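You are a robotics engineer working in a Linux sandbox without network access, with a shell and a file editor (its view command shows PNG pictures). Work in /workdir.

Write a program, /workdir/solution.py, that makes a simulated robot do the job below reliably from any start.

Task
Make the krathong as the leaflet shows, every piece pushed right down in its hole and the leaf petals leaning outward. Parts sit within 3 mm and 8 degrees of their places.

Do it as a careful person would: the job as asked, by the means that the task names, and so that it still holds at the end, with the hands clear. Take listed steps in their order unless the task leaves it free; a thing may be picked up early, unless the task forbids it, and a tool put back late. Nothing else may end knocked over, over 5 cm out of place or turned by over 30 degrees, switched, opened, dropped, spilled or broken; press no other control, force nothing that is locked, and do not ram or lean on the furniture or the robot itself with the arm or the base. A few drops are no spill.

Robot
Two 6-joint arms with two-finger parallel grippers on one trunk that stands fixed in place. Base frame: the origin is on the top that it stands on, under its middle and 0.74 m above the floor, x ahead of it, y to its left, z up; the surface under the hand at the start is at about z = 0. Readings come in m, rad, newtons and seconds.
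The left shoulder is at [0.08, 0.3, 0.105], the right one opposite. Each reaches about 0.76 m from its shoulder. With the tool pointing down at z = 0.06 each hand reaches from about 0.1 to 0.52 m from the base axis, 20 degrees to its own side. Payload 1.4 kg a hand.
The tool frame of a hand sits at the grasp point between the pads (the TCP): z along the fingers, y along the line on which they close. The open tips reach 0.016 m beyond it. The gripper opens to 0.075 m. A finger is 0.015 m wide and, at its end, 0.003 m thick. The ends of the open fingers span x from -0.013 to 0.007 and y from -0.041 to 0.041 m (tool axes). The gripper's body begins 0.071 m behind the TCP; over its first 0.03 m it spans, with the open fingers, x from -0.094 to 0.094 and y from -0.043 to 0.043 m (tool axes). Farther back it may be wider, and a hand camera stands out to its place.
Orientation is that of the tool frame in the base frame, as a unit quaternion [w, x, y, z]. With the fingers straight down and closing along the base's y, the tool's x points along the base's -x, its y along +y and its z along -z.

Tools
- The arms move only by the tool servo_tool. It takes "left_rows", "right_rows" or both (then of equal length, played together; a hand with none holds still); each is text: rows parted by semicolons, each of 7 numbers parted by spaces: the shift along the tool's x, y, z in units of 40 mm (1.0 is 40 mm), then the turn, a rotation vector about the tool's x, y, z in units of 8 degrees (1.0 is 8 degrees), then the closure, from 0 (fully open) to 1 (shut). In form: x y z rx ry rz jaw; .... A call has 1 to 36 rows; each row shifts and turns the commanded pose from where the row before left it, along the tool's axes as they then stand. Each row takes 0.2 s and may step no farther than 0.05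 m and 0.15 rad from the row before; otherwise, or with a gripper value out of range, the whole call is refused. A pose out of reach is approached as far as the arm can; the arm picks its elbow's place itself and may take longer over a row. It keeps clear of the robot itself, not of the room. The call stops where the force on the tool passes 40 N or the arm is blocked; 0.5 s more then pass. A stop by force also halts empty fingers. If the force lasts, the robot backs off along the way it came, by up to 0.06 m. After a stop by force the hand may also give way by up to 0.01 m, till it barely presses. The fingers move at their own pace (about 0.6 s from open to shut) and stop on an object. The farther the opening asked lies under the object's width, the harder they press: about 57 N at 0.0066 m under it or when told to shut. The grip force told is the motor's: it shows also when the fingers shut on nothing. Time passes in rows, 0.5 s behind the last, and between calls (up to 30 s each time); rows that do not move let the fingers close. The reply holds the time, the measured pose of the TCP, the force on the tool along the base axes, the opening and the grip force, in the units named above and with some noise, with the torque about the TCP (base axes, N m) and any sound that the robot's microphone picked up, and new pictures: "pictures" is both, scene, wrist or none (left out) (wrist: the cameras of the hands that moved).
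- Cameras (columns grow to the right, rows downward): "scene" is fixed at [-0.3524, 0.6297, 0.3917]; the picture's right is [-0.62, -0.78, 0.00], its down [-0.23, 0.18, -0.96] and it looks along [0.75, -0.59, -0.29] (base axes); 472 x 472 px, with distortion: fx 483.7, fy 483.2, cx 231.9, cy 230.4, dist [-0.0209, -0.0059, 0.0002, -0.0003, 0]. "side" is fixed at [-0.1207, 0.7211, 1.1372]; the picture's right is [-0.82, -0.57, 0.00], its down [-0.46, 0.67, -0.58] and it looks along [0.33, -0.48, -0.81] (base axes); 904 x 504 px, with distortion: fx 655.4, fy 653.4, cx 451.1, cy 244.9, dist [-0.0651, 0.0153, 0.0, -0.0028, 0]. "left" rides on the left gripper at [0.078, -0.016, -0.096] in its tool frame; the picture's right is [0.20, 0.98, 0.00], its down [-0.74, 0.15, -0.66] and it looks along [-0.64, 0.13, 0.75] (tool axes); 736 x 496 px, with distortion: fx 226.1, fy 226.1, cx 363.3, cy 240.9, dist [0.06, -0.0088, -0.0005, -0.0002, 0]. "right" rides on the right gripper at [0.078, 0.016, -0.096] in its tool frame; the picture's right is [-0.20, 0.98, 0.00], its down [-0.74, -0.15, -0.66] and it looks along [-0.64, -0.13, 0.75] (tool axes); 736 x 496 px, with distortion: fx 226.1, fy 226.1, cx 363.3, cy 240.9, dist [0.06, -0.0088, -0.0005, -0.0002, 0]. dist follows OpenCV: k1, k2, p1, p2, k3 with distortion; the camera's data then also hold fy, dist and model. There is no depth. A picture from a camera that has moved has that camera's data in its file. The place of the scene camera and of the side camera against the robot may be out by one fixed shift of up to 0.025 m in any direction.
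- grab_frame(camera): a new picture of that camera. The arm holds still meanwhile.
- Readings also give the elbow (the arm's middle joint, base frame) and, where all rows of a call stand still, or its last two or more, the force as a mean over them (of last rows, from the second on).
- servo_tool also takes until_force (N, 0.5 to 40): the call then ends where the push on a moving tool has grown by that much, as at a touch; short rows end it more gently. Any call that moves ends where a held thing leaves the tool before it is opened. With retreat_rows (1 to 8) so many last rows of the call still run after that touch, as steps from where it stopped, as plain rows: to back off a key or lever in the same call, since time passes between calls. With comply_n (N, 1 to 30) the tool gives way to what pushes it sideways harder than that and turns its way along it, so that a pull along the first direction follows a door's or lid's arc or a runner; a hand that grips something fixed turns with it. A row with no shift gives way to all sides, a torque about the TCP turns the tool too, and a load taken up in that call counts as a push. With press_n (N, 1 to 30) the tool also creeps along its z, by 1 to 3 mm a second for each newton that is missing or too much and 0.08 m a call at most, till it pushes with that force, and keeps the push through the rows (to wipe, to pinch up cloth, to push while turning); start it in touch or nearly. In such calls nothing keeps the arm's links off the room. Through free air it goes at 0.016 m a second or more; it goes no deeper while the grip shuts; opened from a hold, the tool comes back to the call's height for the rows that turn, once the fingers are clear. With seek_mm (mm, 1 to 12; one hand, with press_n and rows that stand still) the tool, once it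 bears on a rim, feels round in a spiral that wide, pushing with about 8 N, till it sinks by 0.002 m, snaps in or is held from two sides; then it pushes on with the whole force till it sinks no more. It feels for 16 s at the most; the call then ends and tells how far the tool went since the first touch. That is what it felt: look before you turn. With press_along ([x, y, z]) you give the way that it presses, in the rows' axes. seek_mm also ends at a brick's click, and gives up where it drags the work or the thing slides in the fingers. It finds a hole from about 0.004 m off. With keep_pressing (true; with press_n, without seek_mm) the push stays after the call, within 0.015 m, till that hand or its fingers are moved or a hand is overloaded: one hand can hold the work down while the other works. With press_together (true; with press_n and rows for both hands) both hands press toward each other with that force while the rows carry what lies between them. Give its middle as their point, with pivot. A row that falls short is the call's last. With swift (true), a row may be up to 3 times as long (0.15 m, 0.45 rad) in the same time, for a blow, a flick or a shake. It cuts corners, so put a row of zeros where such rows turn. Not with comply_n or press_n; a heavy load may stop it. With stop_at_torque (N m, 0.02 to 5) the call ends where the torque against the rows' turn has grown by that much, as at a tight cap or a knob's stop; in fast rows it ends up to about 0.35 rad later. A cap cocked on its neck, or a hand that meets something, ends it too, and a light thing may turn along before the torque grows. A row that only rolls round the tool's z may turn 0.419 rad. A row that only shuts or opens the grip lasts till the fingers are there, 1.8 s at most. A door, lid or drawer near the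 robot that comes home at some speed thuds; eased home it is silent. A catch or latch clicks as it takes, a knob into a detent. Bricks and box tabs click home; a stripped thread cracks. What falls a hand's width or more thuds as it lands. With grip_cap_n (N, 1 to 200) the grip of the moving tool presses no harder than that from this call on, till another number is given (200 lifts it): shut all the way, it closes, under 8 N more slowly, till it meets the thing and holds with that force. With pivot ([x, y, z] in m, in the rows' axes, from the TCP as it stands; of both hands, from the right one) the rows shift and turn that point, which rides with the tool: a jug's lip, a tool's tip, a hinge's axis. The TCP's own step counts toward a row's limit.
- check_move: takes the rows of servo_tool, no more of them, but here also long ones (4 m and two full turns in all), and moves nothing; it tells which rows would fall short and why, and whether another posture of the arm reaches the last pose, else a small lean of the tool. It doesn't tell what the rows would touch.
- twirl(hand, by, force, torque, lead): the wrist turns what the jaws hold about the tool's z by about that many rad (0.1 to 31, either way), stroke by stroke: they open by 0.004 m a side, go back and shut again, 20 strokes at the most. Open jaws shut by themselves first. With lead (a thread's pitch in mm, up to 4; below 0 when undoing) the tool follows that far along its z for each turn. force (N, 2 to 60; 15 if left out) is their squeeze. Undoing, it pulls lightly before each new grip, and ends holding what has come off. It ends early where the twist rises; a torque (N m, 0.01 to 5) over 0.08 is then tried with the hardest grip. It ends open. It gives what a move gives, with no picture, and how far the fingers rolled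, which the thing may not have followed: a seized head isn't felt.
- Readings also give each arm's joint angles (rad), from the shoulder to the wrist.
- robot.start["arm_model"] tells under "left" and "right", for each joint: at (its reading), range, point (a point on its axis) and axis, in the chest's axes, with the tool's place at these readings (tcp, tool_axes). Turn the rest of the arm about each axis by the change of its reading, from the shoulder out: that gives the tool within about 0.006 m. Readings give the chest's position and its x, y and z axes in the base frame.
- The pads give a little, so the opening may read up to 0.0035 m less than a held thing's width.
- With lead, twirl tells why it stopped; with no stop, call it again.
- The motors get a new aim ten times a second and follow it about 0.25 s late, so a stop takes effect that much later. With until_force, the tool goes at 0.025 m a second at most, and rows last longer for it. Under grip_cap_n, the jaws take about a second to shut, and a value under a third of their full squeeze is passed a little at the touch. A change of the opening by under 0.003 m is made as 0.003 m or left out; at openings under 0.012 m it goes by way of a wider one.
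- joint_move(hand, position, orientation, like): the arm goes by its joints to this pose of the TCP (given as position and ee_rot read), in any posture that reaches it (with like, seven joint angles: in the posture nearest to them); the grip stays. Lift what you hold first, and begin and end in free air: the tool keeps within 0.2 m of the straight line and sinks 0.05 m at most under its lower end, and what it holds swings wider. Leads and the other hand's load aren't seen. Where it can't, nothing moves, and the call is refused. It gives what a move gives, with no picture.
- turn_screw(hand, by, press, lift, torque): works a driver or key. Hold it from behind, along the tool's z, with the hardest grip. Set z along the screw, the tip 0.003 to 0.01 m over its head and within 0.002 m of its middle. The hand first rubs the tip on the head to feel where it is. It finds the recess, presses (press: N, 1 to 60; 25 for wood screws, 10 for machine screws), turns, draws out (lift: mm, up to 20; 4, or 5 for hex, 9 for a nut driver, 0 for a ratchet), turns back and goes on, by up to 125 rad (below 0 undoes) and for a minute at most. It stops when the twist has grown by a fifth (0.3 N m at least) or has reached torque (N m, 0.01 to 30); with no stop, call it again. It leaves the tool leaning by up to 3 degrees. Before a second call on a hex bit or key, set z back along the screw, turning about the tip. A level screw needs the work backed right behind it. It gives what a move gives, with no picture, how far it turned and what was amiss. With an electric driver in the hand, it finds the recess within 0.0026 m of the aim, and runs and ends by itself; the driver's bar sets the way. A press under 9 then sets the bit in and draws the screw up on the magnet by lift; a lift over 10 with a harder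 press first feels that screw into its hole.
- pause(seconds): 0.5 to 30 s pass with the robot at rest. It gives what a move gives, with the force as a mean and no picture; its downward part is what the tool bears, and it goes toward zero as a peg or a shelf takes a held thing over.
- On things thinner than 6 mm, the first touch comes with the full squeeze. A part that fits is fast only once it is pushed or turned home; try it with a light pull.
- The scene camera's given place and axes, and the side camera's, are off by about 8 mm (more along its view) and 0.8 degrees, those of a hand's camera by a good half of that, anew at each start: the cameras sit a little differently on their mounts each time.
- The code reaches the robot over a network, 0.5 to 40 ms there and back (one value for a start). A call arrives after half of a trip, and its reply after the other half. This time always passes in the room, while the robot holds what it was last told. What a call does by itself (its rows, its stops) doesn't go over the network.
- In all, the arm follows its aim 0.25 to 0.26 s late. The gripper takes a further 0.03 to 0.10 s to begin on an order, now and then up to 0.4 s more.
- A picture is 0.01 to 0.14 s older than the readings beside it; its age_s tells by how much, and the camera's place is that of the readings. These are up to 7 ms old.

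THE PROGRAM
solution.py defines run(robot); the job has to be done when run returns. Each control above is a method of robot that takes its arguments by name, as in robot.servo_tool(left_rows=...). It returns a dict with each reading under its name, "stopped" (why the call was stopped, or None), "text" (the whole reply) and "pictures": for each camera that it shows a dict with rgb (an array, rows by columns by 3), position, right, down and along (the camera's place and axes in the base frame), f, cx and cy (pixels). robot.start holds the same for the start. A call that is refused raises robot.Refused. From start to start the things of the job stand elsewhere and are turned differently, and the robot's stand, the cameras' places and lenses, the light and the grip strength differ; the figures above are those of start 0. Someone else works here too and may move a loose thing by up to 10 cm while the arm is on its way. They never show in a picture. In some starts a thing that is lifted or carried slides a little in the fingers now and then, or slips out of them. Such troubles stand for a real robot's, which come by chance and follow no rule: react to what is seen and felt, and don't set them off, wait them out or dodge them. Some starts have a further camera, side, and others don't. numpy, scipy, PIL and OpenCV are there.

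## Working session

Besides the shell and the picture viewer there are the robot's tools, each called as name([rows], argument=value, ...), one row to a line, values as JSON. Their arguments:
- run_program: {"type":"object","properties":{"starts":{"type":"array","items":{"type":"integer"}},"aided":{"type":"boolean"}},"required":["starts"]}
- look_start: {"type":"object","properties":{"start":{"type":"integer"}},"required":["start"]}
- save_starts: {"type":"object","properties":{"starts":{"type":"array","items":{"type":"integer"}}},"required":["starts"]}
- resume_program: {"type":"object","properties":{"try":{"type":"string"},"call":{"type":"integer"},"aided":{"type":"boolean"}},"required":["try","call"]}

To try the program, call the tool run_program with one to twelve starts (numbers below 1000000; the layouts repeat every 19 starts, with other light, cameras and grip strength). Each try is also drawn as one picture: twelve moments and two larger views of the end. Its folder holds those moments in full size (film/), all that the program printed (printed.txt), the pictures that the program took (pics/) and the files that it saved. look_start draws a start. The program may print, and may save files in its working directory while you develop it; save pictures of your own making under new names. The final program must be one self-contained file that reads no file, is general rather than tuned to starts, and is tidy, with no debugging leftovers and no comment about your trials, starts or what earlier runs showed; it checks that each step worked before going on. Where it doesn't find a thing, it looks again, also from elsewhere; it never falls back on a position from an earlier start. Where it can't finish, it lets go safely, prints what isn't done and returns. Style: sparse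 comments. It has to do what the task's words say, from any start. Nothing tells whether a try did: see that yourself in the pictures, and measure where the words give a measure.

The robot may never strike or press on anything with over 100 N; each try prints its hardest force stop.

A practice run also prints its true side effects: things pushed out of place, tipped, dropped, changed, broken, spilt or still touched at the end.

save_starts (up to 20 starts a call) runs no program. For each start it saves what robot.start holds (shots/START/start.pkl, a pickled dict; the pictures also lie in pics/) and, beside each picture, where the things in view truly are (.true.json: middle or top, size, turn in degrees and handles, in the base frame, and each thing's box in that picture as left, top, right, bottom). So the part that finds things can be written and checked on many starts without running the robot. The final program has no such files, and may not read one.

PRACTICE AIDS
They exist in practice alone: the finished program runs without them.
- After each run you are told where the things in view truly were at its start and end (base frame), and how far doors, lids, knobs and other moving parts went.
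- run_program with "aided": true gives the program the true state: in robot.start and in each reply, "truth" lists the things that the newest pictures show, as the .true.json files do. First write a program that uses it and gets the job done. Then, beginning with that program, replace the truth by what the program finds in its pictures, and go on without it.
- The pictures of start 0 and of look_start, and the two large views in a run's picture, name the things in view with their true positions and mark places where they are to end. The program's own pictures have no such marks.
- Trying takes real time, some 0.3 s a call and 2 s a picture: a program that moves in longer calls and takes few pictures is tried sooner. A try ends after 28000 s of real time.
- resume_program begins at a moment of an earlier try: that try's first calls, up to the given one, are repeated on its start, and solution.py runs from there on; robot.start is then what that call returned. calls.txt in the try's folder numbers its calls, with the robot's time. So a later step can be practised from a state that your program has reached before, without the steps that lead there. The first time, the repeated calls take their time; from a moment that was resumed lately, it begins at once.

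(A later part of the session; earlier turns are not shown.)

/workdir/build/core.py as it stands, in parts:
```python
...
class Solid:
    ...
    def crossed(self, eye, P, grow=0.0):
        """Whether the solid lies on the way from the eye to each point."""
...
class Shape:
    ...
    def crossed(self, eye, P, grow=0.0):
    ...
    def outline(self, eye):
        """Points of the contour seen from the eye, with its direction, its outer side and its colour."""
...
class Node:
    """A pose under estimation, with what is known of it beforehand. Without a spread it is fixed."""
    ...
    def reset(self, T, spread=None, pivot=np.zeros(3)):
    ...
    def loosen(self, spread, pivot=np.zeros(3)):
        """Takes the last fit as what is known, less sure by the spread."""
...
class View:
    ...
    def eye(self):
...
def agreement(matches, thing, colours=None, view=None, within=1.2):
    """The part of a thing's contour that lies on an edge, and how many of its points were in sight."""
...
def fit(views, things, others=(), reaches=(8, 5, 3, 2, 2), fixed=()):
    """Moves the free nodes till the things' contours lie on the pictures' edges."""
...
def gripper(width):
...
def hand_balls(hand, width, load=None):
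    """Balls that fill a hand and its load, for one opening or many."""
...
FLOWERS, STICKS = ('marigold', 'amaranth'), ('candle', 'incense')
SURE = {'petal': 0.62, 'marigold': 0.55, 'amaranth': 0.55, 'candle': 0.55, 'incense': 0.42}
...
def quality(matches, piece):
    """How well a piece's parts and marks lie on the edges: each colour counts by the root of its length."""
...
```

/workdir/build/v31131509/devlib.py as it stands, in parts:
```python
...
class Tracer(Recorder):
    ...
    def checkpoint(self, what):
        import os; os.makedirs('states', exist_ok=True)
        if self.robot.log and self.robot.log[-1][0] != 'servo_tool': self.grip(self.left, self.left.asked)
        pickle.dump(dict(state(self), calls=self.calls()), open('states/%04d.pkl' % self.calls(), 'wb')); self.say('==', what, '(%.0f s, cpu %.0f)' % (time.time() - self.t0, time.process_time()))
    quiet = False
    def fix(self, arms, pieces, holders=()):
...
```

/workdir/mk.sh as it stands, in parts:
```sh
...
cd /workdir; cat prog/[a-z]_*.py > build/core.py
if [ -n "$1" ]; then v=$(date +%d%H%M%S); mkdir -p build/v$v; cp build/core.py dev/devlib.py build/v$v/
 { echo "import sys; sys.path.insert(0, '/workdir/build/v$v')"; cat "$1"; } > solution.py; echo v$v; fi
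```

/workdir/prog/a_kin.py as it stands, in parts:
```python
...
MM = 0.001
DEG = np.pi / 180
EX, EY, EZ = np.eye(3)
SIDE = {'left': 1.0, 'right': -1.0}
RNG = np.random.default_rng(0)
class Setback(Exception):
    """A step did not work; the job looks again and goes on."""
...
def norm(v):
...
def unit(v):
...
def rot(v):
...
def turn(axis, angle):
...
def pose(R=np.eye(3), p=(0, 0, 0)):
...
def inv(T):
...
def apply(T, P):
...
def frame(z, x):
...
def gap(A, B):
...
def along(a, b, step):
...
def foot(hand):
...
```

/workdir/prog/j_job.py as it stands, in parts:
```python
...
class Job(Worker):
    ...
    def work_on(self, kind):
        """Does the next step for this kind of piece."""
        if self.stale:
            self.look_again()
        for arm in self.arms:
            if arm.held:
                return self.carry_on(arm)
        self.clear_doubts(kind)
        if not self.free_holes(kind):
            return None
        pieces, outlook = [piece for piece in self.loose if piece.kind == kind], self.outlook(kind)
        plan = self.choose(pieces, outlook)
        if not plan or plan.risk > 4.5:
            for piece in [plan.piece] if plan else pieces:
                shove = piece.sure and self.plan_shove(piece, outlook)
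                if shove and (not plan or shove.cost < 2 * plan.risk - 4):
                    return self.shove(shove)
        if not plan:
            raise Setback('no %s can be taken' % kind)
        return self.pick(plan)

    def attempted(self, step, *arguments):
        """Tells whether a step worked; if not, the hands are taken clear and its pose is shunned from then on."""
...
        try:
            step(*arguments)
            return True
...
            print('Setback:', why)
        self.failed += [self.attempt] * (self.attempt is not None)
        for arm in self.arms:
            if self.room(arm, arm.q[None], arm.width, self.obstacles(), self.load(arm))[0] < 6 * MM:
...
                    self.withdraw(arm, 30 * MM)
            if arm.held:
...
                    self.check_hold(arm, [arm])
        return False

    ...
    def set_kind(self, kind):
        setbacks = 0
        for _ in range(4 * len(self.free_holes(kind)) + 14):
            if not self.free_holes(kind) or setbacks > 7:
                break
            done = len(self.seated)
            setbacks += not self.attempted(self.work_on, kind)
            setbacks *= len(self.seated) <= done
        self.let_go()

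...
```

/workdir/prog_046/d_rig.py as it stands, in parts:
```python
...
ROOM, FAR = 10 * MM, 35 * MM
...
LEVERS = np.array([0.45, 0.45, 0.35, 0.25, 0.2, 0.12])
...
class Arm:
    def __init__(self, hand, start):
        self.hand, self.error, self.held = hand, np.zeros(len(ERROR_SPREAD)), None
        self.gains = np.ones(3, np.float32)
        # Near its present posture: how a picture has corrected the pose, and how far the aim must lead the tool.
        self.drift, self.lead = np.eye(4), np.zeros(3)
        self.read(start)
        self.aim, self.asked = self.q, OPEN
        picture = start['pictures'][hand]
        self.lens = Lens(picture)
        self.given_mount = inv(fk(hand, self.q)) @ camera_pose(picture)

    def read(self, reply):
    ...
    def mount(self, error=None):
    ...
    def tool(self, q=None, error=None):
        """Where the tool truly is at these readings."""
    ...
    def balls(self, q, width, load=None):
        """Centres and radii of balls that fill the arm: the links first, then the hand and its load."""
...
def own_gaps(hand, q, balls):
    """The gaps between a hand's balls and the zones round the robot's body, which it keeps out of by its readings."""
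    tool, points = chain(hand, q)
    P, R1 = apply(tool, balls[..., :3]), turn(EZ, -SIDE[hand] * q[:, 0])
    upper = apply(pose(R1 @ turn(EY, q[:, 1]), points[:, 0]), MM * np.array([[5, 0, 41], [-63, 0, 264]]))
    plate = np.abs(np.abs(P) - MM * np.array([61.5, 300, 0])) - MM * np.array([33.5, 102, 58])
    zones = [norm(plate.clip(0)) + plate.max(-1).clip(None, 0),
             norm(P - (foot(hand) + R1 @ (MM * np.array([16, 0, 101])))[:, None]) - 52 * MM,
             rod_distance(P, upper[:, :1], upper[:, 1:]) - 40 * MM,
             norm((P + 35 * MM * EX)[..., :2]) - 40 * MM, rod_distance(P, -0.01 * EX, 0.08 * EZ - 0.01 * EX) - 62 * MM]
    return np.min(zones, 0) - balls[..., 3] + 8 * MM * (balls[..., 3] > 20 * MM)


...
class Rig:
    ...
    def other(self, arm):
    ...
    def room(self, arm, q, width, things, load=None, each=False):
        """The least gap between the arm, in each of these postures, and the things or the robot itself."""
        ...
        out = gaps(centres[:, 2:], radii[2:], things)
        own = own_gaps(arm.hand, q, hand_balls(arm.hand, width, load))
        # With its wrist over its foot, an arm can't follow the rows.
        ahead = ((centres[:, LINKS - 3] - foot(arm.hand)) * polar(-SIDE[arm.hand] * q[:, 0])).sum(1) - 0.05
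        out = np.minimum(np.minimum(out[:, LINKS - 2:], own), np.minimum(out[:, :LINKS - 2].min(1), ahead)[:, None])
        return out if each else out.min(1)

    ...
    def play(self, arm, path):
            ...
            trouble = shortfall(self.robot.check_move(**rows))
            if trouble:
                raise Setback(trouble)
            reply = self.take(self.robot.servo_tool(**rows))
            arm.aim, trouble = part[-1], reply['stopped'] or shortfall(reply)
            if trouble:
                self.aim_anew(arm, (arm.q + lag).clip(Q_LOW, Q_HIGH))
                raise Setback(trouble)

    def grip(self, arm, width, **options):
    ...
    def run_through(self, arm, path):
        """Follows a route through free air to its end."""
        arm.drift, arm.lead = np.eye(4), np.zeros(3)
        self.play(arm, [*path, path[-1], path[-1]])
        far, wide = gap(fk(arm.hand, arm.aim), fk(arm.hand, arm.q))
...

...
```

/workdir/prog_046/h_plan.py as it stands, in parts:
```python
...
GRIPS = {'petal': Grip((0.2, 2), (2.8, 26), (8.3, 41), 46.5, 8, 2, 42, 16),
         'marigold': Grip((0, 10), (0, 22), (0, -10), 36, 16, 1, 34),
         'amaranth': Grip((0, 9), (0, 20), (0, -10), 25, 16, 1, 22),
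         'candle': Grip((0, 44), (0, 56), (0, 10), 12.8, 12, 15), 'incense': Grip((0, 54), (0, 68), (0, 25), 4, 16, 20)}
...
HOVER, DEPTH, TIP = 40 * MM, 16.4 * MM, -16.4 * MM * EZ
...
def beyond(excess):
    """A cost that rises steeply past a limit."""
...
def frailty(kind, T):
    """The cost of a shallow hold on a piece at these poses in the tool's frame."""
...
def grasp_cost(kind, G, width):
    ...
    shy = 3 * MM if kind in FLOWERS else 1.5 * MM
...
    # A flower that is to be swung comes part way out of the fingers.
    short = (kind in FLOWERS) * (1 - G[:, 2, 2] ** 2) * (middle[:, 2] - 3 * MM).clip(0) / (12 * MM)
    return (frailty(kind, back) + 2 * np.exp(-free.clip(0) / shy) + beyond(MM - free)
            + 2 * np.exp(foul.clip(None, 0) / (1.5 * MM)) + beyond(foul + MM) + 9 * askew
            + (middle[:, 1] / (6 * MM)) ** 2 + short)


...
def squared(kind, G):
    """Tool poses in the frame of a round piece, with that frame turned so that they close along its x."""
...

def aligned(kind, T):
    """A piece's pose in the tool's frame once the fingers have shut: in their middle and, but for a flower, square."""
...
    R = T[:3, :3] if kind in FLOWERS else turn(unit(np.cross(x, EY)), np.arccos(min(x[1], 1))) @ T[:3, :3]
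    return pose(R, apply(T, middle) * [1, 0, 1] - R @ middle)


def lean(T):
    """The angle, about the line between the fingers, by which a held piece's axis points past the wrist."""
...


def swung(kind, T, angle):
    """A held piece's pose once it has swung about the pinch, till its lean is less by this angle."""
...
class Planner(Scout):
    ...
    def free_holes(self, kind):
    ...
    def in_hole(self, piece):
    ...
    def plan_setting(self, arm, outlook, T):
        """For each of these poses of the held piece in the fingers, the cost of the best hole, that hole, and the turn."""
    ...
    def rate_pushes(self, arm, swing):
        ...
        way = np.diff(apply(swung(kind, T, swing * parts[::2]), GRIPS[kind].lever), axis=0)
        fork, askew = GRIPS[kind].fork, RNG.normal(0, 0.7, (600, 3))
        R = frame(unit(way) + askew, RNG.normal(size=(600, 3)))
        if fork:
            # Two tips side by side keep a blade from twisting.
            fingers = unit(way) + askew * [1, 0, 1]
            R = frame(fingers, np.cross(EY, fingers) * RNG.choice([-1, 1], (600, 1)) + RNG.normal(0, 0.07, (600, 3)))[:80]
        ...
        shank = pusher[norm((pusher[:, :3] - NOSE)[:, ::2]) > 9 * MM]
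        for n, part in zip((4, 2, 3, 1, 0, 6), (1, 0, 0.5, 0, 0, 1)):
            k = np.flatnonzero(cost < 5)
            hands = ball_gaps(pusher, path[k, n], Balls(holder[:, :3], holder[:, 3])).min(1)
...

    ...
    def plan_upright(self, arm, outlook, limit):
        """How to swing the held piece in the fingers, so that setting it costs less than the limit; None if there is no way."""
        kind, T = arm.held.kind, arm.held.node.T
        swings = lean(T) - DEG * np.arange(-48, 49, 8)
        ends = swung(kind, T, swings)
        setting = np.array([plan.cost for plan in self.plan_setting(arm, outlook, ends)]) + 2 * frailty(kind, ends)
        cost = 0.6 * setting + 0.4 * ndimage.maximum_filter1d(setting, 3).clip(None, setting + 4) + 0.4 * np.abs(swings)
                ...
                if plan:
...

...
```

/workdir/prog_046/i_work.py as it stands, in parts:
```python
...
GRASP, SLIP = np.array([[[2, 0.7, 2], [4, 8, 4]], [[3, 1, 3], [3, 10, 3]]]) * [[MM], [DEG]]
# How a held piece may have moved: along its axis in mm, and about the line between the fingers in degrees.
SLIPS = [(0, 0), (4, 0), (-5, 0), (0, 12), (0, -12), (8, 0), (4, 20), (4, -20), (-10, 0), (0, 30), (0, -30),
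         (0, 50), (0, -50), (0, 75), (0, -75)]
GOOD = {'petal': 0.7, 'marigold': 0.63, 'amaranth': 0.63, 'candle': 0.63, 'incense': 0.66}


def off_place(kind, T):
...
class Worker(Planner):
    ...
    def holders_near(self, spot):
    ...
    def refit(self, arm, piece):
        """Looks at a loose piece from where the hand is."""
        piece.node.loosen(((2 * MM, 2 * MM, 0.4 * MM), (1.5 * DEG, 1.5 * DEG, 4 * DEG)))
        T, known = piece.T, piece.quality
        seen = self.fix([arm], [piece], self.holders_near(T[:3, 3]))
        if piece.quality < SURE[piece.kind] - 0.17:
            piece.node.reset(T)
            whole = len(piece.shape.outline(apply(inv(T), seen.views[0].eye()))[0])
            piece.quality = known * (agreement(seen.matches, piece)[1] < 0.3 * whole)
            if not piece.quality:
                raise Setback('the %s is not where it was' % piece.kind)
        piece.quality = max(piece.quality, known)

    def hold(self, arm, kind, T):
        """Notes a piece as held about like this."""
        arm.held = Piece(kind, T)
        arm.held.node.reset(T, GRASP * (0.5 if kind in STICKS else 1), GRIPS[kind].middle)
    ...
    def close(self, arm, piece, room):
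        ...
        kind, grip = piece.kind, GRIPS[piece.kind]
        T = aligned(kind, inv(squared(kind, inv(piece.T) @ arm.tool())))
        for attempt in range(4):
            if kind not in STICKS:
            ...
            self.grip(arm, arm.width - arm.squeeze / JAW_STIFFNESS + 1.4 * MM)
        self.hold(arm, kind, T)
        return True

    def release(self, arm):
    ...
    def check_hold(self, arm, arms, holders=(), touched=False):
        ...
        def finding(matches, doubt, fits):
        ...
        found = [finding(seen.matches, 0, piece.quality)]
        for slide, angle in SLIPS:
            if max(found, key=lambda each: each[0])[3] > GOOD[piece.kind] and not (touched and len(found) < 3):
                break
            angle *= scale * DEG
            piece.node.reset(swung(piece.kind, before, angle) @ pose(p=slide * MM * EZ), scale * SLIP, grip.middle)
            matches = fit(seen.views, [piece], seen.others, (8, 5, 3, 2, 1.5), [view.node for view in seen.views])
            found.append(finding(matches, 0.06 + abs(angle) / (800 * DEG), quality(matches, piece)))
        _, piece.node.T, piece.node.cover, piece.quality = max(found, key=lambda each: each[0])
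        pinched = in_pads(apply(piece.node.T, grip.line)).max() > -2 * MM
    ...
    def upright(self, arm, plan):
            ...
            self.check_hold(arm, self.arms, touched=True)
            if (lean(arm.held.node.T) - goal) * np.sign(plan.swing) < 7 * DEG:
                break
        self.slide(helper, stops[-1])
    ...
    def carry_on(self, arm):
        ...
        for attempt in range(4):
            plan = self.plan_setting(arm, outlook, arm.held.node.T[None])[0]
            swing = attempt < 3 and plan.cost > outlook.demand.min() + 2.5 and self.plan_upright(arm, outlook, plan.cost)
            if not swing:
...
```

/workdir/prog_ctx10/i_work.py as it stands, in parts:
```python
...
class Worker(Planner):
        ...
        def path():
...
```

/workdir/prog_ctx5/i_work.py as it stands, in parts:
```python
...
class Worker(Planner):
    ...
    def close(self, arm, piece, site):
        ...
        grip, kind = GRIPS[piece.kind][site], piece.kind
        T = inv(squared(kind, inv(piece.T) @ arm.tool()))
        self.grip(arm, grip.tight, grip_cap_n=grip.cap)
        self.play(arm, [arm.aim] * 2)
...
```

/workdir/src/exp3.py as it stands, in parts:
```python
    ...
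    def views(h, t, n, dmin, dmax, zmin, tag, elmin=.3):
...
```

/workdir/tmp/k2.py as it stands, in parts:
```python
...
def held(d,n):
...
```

```bash
cd /workdir && cat > tmp/ed.py <<'E'
def sub(f, pairs):
    f='/workdir/'+f;s=open(f).read()
    for a,b in pairs:
        assert s.count(a)==1,(a,s.count(a)); s=s.replace(a,b)
    open(f,'w').write(s)
E
cd tmp && python3 - <<'E'
from ed import sub
sub('prog/d_rig.py',[
("""             norm(P - (foot(hand) + R1 @ (MM * np.array([16, 0, 101])))[:, None]) - 52 * MM,
""","""             norm(P - (foot(hand) + R1 @ shoulder)[:, None]) - 55 * MM, norm(P - foot(hand) * [1, -1, 1] - shoulder) - 55 * MM,
"""),
("""    P, R1 = apply(tool, balls[..., :3]), turn(EZ, -SIDE[hand] * q[:, 0])
""","""    P, R1, shoulder = apply(tool, balls[..., :3]), turn(EZ, -SIDE[hand] * q[:, 0]), MM * np.array([12, 0, 100])
"""),
("""    return np.min(zones, 0) - balls[..., 3] + 8 * MM * (balls[..., 3] > 20 * MM)
""","""    return np.min(zones, 0) - balls[..., 3] + np.where(balls[..., 0] > 0.08, 5 * MM, -1.5 * MM)
"""),
("""        self.drift, self.lead = np.eye(4), np.zeros(3)
        self.read(start)
""","""        self.drift, self.lead = np.eye(4), np.zeros(3)
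        # Postures that the robot found too near to its body, and by how much they were misjudged.
        self.barred = []
        self.read(start)
"""),
("""        own = own_gaps(arm.hand, q, hand_balls(arm.hand, width, load))
""","""        own = own_gaps(arm.hand, q, hand_balls(arm.hand, width, load))
        own -= np.max([0 * q[:, 0]] + [excess * np.exp(-(np.abs(q - old) @ LEVERS / 0.2) ** 2)
                                       for old, excess in arm.barred], 0)[:, None]
"""),
("""            if trouble:
                raise Setback(trouble)
            reply =""","""            if trouble:
                own = own_gaps(arm.hand, part, hand_balls(arm.hand, arm.width)).min(1)
                if 'meet' in trouble and own.min() < ROOM:
                    arm.barred.append((part[own.argmin()], max(own.min(), 0) + (2 + len(arm.barred) / 2) * MM))
                raise Setback(trouble)
            reply ="""),
("""        arm.drift, arm.lead = np.eye(4), np.zeros(3)
        for aside in""","""        if not arm.held and arm.asked < arm.width - 5 * MM:
            self.grip(arm, arm.asked)
        arm.drift, arm.lead = np.eye(4), np.zeros(3)
        for aside in""")])
sub('prog/h_plan.py',[
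('''def aligned(kind, T):
    """A piece's pose in the tool's frame once the fingers have shut: in their middle and, but for a flower, square."""
    middle, x = GRIPS[kind].middle, T[:3, 0] * np.sign(T[1, 0])
    R = T[:3, :3] if kind in FLOWERS else turn(unit(np.cross(x, EY)), np.arccos(min(x[1], 1))) @ T[:3, :3]
''','''def aligned(kind, T, width):
    """A piece's pose in the tool's frame once the fingers have shut to this width: in their middle, and square if need be."""
    middle, x, R = GRIPS[kind].middle, T[:3, 0] * np.sign(T[1, 0]), T[:3, :3]
    if kind in STICKS or kind == 'petal' and width < GRIPS[kind].width - MM:
        R = turn(unit(np.cross(x, EY)), np.arccos(min(x[1], 1))) @ R
'''),
('''def lean(T):''','''def askew(kind, T):
    """The angle by which a held petal's blade is out of square with the fingers."""
    return np.arccos(min(abs(T[1, 0]), 1)) * (kind == 'petal')


def lean(T):'''),
("    middle, askew = apply(back, grip.middle), 1 - G[:, 0, 1] ** 2\n","    middle, skew = apply(back, grip.middle), 1 - G[:, 0, 1] ** 2\n"),
("beyond(foul + MM) + 9 * askew","beyond(foul + MM) + 9 * skew"),
("""        fork, askew = GRIPS[kind].fork, RNG.normal(0, 0.7, (600, 3))
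        R = frame(unit(way) + askew,""","""        fork, scatter = GRIPS[kind].fork, RNG.normal(0, 0.7, (600, 3))
        R = frame(unit(way) + scatter,"""),
("unit(way) + askew * [1, 0, 1]","unit(way) + scatter * [1, 0, 1]"),
("""        for n, part in zip((4, 2, 3, 1, 0, 6), (1, 0, 0.5, 0, 0, 1)):
""","""        # A flower's lean shows only by its stem, which the pusher's own fingers must not hide.
        for n, part in ((1, 0), (5, 1)) if kind in FLOWERS else ():
            stem = apply(inv(path[:, n]) @ swung(kind, T, swing * part), along(TIP, 0 * EZ, 4 * MM))
            hidden = gripper(fork).crossed(self.other(arm).mount()[:3, 3], stem.reshape(-1, 3), MM)
            cost += 0.8 * hidden.reshape(len(R), -1).mean(1)
        for n, part in zip((4, 2, 3, 1, 0, 6), (1, 0, 0.5, 0, 0, 1)):
""")])
sub('prog/i_work.py',[
("""# How a held piece may have moved: along its axis in mm, and about the line between the fingers in degrees.
SLIPS = [(0, 0), (4, 0), (-5, 0), (0, 12), (0, -12), (8, 0), (4, 20), (4, -20), (-10, 0), (0, 30), (0, -30),
         (0, 50), (0, -50), (0, 75), (0, -75)]
""","""# How a held piece may have moved: along its axis in mm, and about the line between the fingers in degrees.
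SLIPS = [(0, 0), (4, 0), (-5, 0), (0, 12), (0, -12), (8, 0), (4, 20), (4, -20), (-10, 0), (0, 30), (0, -30),
         (0, 50), (0, -50), (0, 75), (0, -75)]
# A petal may also have twisted about its length, or in its own plane.
TWISTS = DEG * np.array([(0, 0, 16), (0, 0, -16), (0, 20, 0), (0, -20, 0)])
"""),
("""        for slide, angle in SLIPS:
            if max(found, key=lambda each: each[0])[3] > GOOD[piece.kind] and not (touched and len(found) < 3):
                break
            angle *= scale * DEG
            piece.node.reset(swung(piece.kind, before, angle) @ pose(p=slide * MM * EZ), scale * SLIP, grip.middle)
            matches = fit(seen.views, [piece], seen.others, (8, 5, 3, 2, 1.5), [view.node for view in seen.views])
            found.append(finding(matches, 0.06 + abs(angle) / (800 * DEG), quality(matches, piece)))
""","""        guesses = [swung(piece.kind, before, scale * angle * DEG) @ pose(p=slide * MM * EZ) for slide, angle in SLIPS]
        if piece.kind == 'petal':
            guesses[5:5] = before @ pose(p=grip.middle) @ pose(rot(TWISTS)) @ pose(p=-grip.middle)
        for guess in guesses:
            if max(found, key=lambda each: each[0])[3] > GOOD[piece.kind] and not (touched and len(found) < 3):
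                break
            piece.node.reset(guess, scale * SLIP, grip.middle)
            matches = fit(seen.views, [piece], seen.others, (8, 5, 3, 2, 1.5), [view.node for view in seen.views])
            found.append(finding(matches, 0.06 + gap(guess, before)[1] / (800 * DEG), quality(matches, piece)))
"""),
("""        T = aligned(kind, inv(squared(kind, inv(piece.T) @ arm.tool())))
        for attempt in range(4):""","""        T = inv(squared(kind, inv(piece.T) @ arm.tool()))
        for attempt in range(4):"""),
("""        self.hold(arm, kind, T)
        return True
""","""        self.hold(arm, kind, aligned(kind, T, arm.width))
        return True
"""),
("""            if (lean(arm.held.node.T) - goal) * np.sign(plan.swing) < 7 * DEG:
""","""            if (lean(arm.held.node.T) - goal) * np.sign(plan.swing) < 7 * DEG or askew(kind, arm.held.node.T) > 11 * DEG:
"""),
("""            plan = self.plan_setting(arm, outlook, arm.held.node.T[None])[0]
            swing = attempt < 3 and plan.cost""","""            kind, T = arm.held.kind, arm.held.node.T
            plan = self.plan_setting(arm, outlook, T[None])[0]
            firm = askew(kind, T) < 8 * DEG and (kind != 'petal' or frailty(kind, T[None])[0] < 4.5)
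            swing = attempt < 3 and firm and plan.cost"""),
("""        piece.node.loosen(((2 * MM, 2 * MM, 0.4 * MM), (1.5 * DEG, 1.5 * DEG, 4 * DEG)))
        T, known = piece.T, piece.quality
        seen = self.fix([arm], [piece], self.holders_near(T[:3, 3]))
        if piece.quality < SURE[piece.kind] - 0.17:
            piece.node.reset(T)
            whole = len(piece.shape.outline(apply(inv(T), seen.views[0].eye()))[0])
            piece.quality = known * (agreement(seen.matches, piece)[1] < 0.3 * whole)
""","""        piece.node.loosen(((2 * MM, 2 * MM, 0.4 * MM), (1.5 * DEG, 1.5 * DEG, 4 * DEG)))
        T, known, rack = piece.T, piece.quality, self.racks[1]
        # One picture can't tell how far off a stick is, but its hole can.
        for kind, hole in rack.holes if piece.kind in STICKS and self.in_hole(piece) else ():
            if kind == piece.kind and gap(rack.T @ hole, T)[0] < 10 * MM:
                piece.node = Node(hole, (0.4 * MM, DEG), rack.node)
        seen = self.fix([arm], [piece], self.holders_near(T[:3, 3]))
        piece.node.T, piece.node.parent, eye = piece.T, None, apply(inv(T), seen.views[0].eye())
        if piece.quality < SURE[piece.kind] - 0.17:
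            piece.node.reset(T)
            hidden = agreement(seen.matches, piece)[1] < 0.3 * len(piece.shape.outline(eye)[0])
            edge_on = piece.kind == 'petal' and abs(unit(eye) @ [0, 0.97, -0.25]) < 0.3 and piece.quality > 0.3
            piece.quality = known * (hidden or edge_on)
""")])
sub('prog/j_job.py',[
("if not plan or plan.risk > 4.5:","if not plan or plan.risk > 2.6:"),
("shove.cost < 2 * plan.risk - 4","shove.cost < 2.5 * plan.risk - 2.5"),
("""        if not plan:
            raise""","""        if not plan:
            del self.failed[:2]
            raise"""),
("""        self.failed += [self.attempt] * (self.attempt is not None)
""","""        self.failed = self.failed[-7:] + [self.attempt] * (self.attempt is not None)
"""),
("range(4 * len(self.free_holes(kind)) + 14)","range(4 * len(self.free_holes(kind)) + 50)"),
("setbacks > 7","setbacks > 24")])
sub('dev/devlib.py',[("'(%.0f s, cpu %.0f)' % (time.time() - self.t0, time.process_time())","'(%.0f s, cpu %.0f, %d MB)' % (time.time() - self.t0, time.process_time(), __import__('resource').getrusage(0).ru_maxrss / 1024)")])
E
cd ..; ./mk.sh; cat tmp/rp.py | cut -c1-220; grep -n "def gap" -A5 prog/a_kin.py
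```

```text
"""Replays the looks of a recorded try from one of its saved states."""
from hd import *
import os,re,json
class Tape:
    def __init__(s,run):
        s.dir=min(glob.glob('/workdir/runs/%s*'%run),key=len);s.log=pickle.load(open(s.dir+'/calls.pkl','rb'))
        s.first=min(int(f[:4]) for f in os.listdir(s.dir+'/states')) if 'look_around' not in open(s.dir+'/solution.py').read() else 0
        pics=sorted((int(f.split('_')[0]),f) for f in os.listdir(s.dir+'/pics') if f.endswith('png') and not f.startswith('000'))
        grabs=[i for i,l in enumerate(s.log) if l[0]=='grab_frame'];s.pic=dict(zip(grabs[::-1],[f for _,f in pics][::-1]))
    def rgb(s,i): return cv2.imread(s.dir+'/pics/'+s.pic[i])[...,::-1].copy()
def resume(run,call,cls=None):
    T=Tape(run)
    class Rep(cls or Worker):
        def look(S,arm,*a):
            i=S.queue[arm.hand];return View(arm,T.rgb(i),arm.blockers(3)+S.other(arm).blockers())
        def looks(S):
            """Yields the call number and the arms at each group of pictures."""
            S.queue={}
            for i in range(call-T.first,len(T.log)):
                name,k,r=T.log[i]
                if name=='grab_frame':
                    S.queue[k['camera']]=i
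                    if i+1==len(T.log) or T.log[i+1][0]!='grab_frame': yield i+1+T.first,[a for a in S.arms if a.hand in S.queue];S.queue={}
                else:
                    for a in S.arms:
                        q=a.q;a.read(r)
                        if np.abs(a.q-q).max()>.25: a.drift=np.eye(4)
    d=pickle.load(open(T.dir+'/states/%04d.pkl'%call,'rb'))
    class R: start=d['start'];Refused=Exception
    last=[l for l in T.log[:call-T.first] if l[0]!='grab_frame']
    R.start=dict(d['start'],**last[-1][2]) if last else d['start']
    S=begin(Rep,R,T.dir+'/states/%04d.pkl'%call);S.tape=T
    return S
103:def gap(A, B):
104-    return norm(A[..., :3, 3] - B[..., :3, 3]), norm(rotvec(inv(A) @ B))
105-
106-
107-def straight(A, B, step):
108-    """Poses along the line from A, which is left out, to B."""
```

```bash
cd /workdir && ls && wc -l prog/*.py && cat mk.sh
```

```text
build
dev
mk.sh
pics
prog
prog_046
prog_ctx10
prog_ctx12
prog_ctx13
prog_ctx5
prog_ctx7
prog_ctx8
runs
shots
solution.py
src
start0
tmp
   174 prog/a_kin.py
   351 prog/b_fit.py
   140 prog/c_model.py
   371 prog/d_rig.py
   172 prog/e_see.py
   229 prog/f_find.py
   241 prog/g_scout.py
   454 prog/h_plan.py
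   393 prog/i_work.py
   122 prog/j_job.py
  2647 total
#!/bin/bash
# mk.sh [dev-file]: builds build/core.py; with a dev file, solution.py becomes that file (imports a frozen copy of core)
cd /workdir; cat prog/[a-z]_*.py > build/core.py
if [ -n "$1" ]; then v=$(date +%d%H%M%S); mkdir -p build/v$v; cp build/core.py dev/devlib.py build/v$v/
 { echo "import sys; sys.path.insert(0, '/workdir/build/v$v')"; cat "$1"; } > solution.py; echo v$v; fi
```

```bash
cd /workdir && cat prog/j_job.py && cat tmp/rp.py
```

```text
# ---------------------------------------------------------------- the job

class Job(Worker):
    """Works through the leaflet, and looks again whenever the map is in doubt."""

    def count_seated(self):
        for piece in list(self.loose):
            for k in self.free_holes(piece.kind):
                if piece.quality > SURE[piece.kind] - 0.1 and in_place(piece.kind, inv(self.hole(k)) @ piece.T):
                    self.seat(piece, k)

    def look_again(self):
        """Maps the table anew."""
        self.park()
        self.unseen = [block((0.14, -0.8, 0), (0.7, 0.7, 0.15))] * self.stale
        try:
            views = [view for arm in self.arms for view in self.sweep(arm, 7)]
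            matches = self.align(views)
            if self.gone(matches, self.base):
                above = []
                for arm in self.arms:
                    above += self.survey(arm, apply(self.base.T, ring(0.1)), 2, (0.26, 0.34), above)
                self.trace_base(above)
                views += above
            if any(self.gone(matches, rack) for rack in self.racks):
                self.racks = [locate_rack([view for view in views if view.arm is arm], arm.hand) or rack
                              for arm, rack in zip(self.arms, self.racks)]
        finally:
            self.unseen = []
        self.stale = False
        self.search(views)

    def clear_doubts(self, kind):
        for piece in [piece for piece in self.loose if not piece.sure and piece.kind == kind]:
            for radius in (0.06, 0.13):
                if self.missing(kind):
                    self.look_closer(piece.centre, radius)
        if self.missing(kind) and not any(piece.kind == kind and piece.sure for piece in self.loose):
            self.look_again()
        self.count_seated()

    def work_on(self, kind):
        """Does the next step for this kind of piece."""
        if self.stale:
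            self.look_again()
        for arm in self.arms:
            if arm.held:
                return self.carry_on(arm)
        self.clear_doubts(kind)
        if not self.free_holes(kind):
            return None
        pieces, outlook = [piece for piece in self.loose if piece.kind == kind], self.outlook(kind)
        plan = self.choose(pieces, outlook)
        if not plan or plan.risk > 2.6:
            for piece in [plan.piece] if plan else pieces:
                shove = piece.sure and self.plan_shove(piece, outlook)
                if shove and (not plan or shove.cost < 2.5 * plan.risk - 2.5):
                    return self.shove(shove)
        if not plan:
            del self.failed[:2]
            raise Setback('no %s can be taken' % kind)
        return self.pick(plan)

    def attempted(self, step, *arguments):
        """Tells whether a step worked; if not, the hands are taken clear and its pose is shunned from then on."""
        self.attempt, troubles = None, (Setback, self.robot.Refused, ValueError, IndexError)
        try:
            step(*arguments)
            return True
        except troubles as why:
            print('Setback:', why)
        self.failed = self.failed[-7:] + [self.attempt] * (self.attempt is not None)
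        for arm in self.arms:
            if self.room(arm, arm.q[None], arm.width, self.obstacles(), self.load(arm))[0] < 6 * MM:
                with contextlib.suppress(*troubles):
                    self.withdraw(arm, 30 * MM)
            if arm.held:
                with contextlib.suppress(*troubles):
                    self.check_hold(arm, [arm])
        return False

    def let_go(self):
        for arm in self.arms:
            for _ in range(3):
                if arm.held:
                    self.attempted(self.lay_down, arm, self.outlook(arm.held.kind))

    def set_kind(self, kind):
        setbacks = 0
        for _ in range(4 * len(self.free_holes(kind)) + 50):
            if not self.free_holes(kind) or setbacks > 24:
                break
            done = len(self.seated)
            setbacks += not self.attempted(self.work_on, kind)
            setbacks *= len(self.seated) <= done
        self.let_go()

    def set_all(self):
        for _ in range(3):
            for kind in COUNTS:
                self.set_kind(kind)
            seated = set(self.seated)
            if self.stale:
                self.attempted(self.look_again)
            if self.attempted(self.inspect, sorted(seated)) and seated == set(self.seated):
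                break

    def make(self):
        if any(self.attempted(self.look_around) for _ in range(3)):
            self.set_all()
        any(self.attempted(self.park) for _ in range(3))
        for kind in COUNTS:
            if self.free_holes(kind):
                print('Not done: %d of %d %s holes are not filled' % (len(self.free_holes(kind)), COUNTS[kind], kind))
        if len(self.seated) == len(HOLES):
            print('The krathong is made.')


def run(robot):
    Job(robot).make()
"""Replays the looks of a recorded try from one of its saved states."""
from hd import *
import os,re,json
class Tape:
    def __init__(s,run):
        s.dir=min(glob.glob('/workdir/runs/%s*'%run),key=len);s.log=pickle.load(open(s.dir+'/calls.pkl','rb'))
        s.first=min(int(f[:4]) for f in os.listdir(s.dir+'/states')) if 'look_around' not in open(s.dir+'/solution.py').read() else 0
        pics=sorted((int(f.split('_')[0]),f) for f in os.listdir(s.dir+'/pics') if f.endswith('png') and not f.startswith('000'))
        grabs=[i for i,l in enumerate(s.log) if l[0]=='grab_frame'];s.pic=dict(zip(grabs[::-1],[f for _,f in pics][::-1]))
    def rgb(s,i): return cv2.imread(s.dir+'/pics/'+s.pic[i])[...,::-1].copy()
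def resume(run,call,cls=None):
    T=Tape(run)
    class Rep(cls or Worker):
        def look(S,arm,*a):
            i=S.queue[arm.hand];return View(arm,T.rgb(i),arm.blockers(3)+S.other(arm).blockers())
        def looks(S):
            """Yields the call number and the arms at each group of pictures."""
            S.queue={}
            for i in range(call-T.first,len(T.log)):
                name,k,r=T.log[i]
                if name=='grab_frame':
                    S.queue[k['camera']]=i
                    if i+1==len(T.log) or T.log[i+1][0]!='grab_frame': yield i+1+T.first,[a for a in S.arms if a.hand in S.queue];S.queue={}
                else:
                    for a in S.arms:
                        q=a.q;a.read(r)
                        if np.abs(a.q-q).max()>.25: a.drift=np.eye(4)
    d=pickle.load(open(T.dir+'/states/%04d.pkl'%call,'rb'))
    class R: start=d['start'];Refused=Exception
    last=[l for l in T.log[:call-T.first] if l[0]!='grab_frame']
    R.start=dict(d['start'],**last[-1][2]) if last else d['start']
    S=begin(Rep,R,T.dir+'/states/%04d.pkl'%call);S.tape=T
    return S
```

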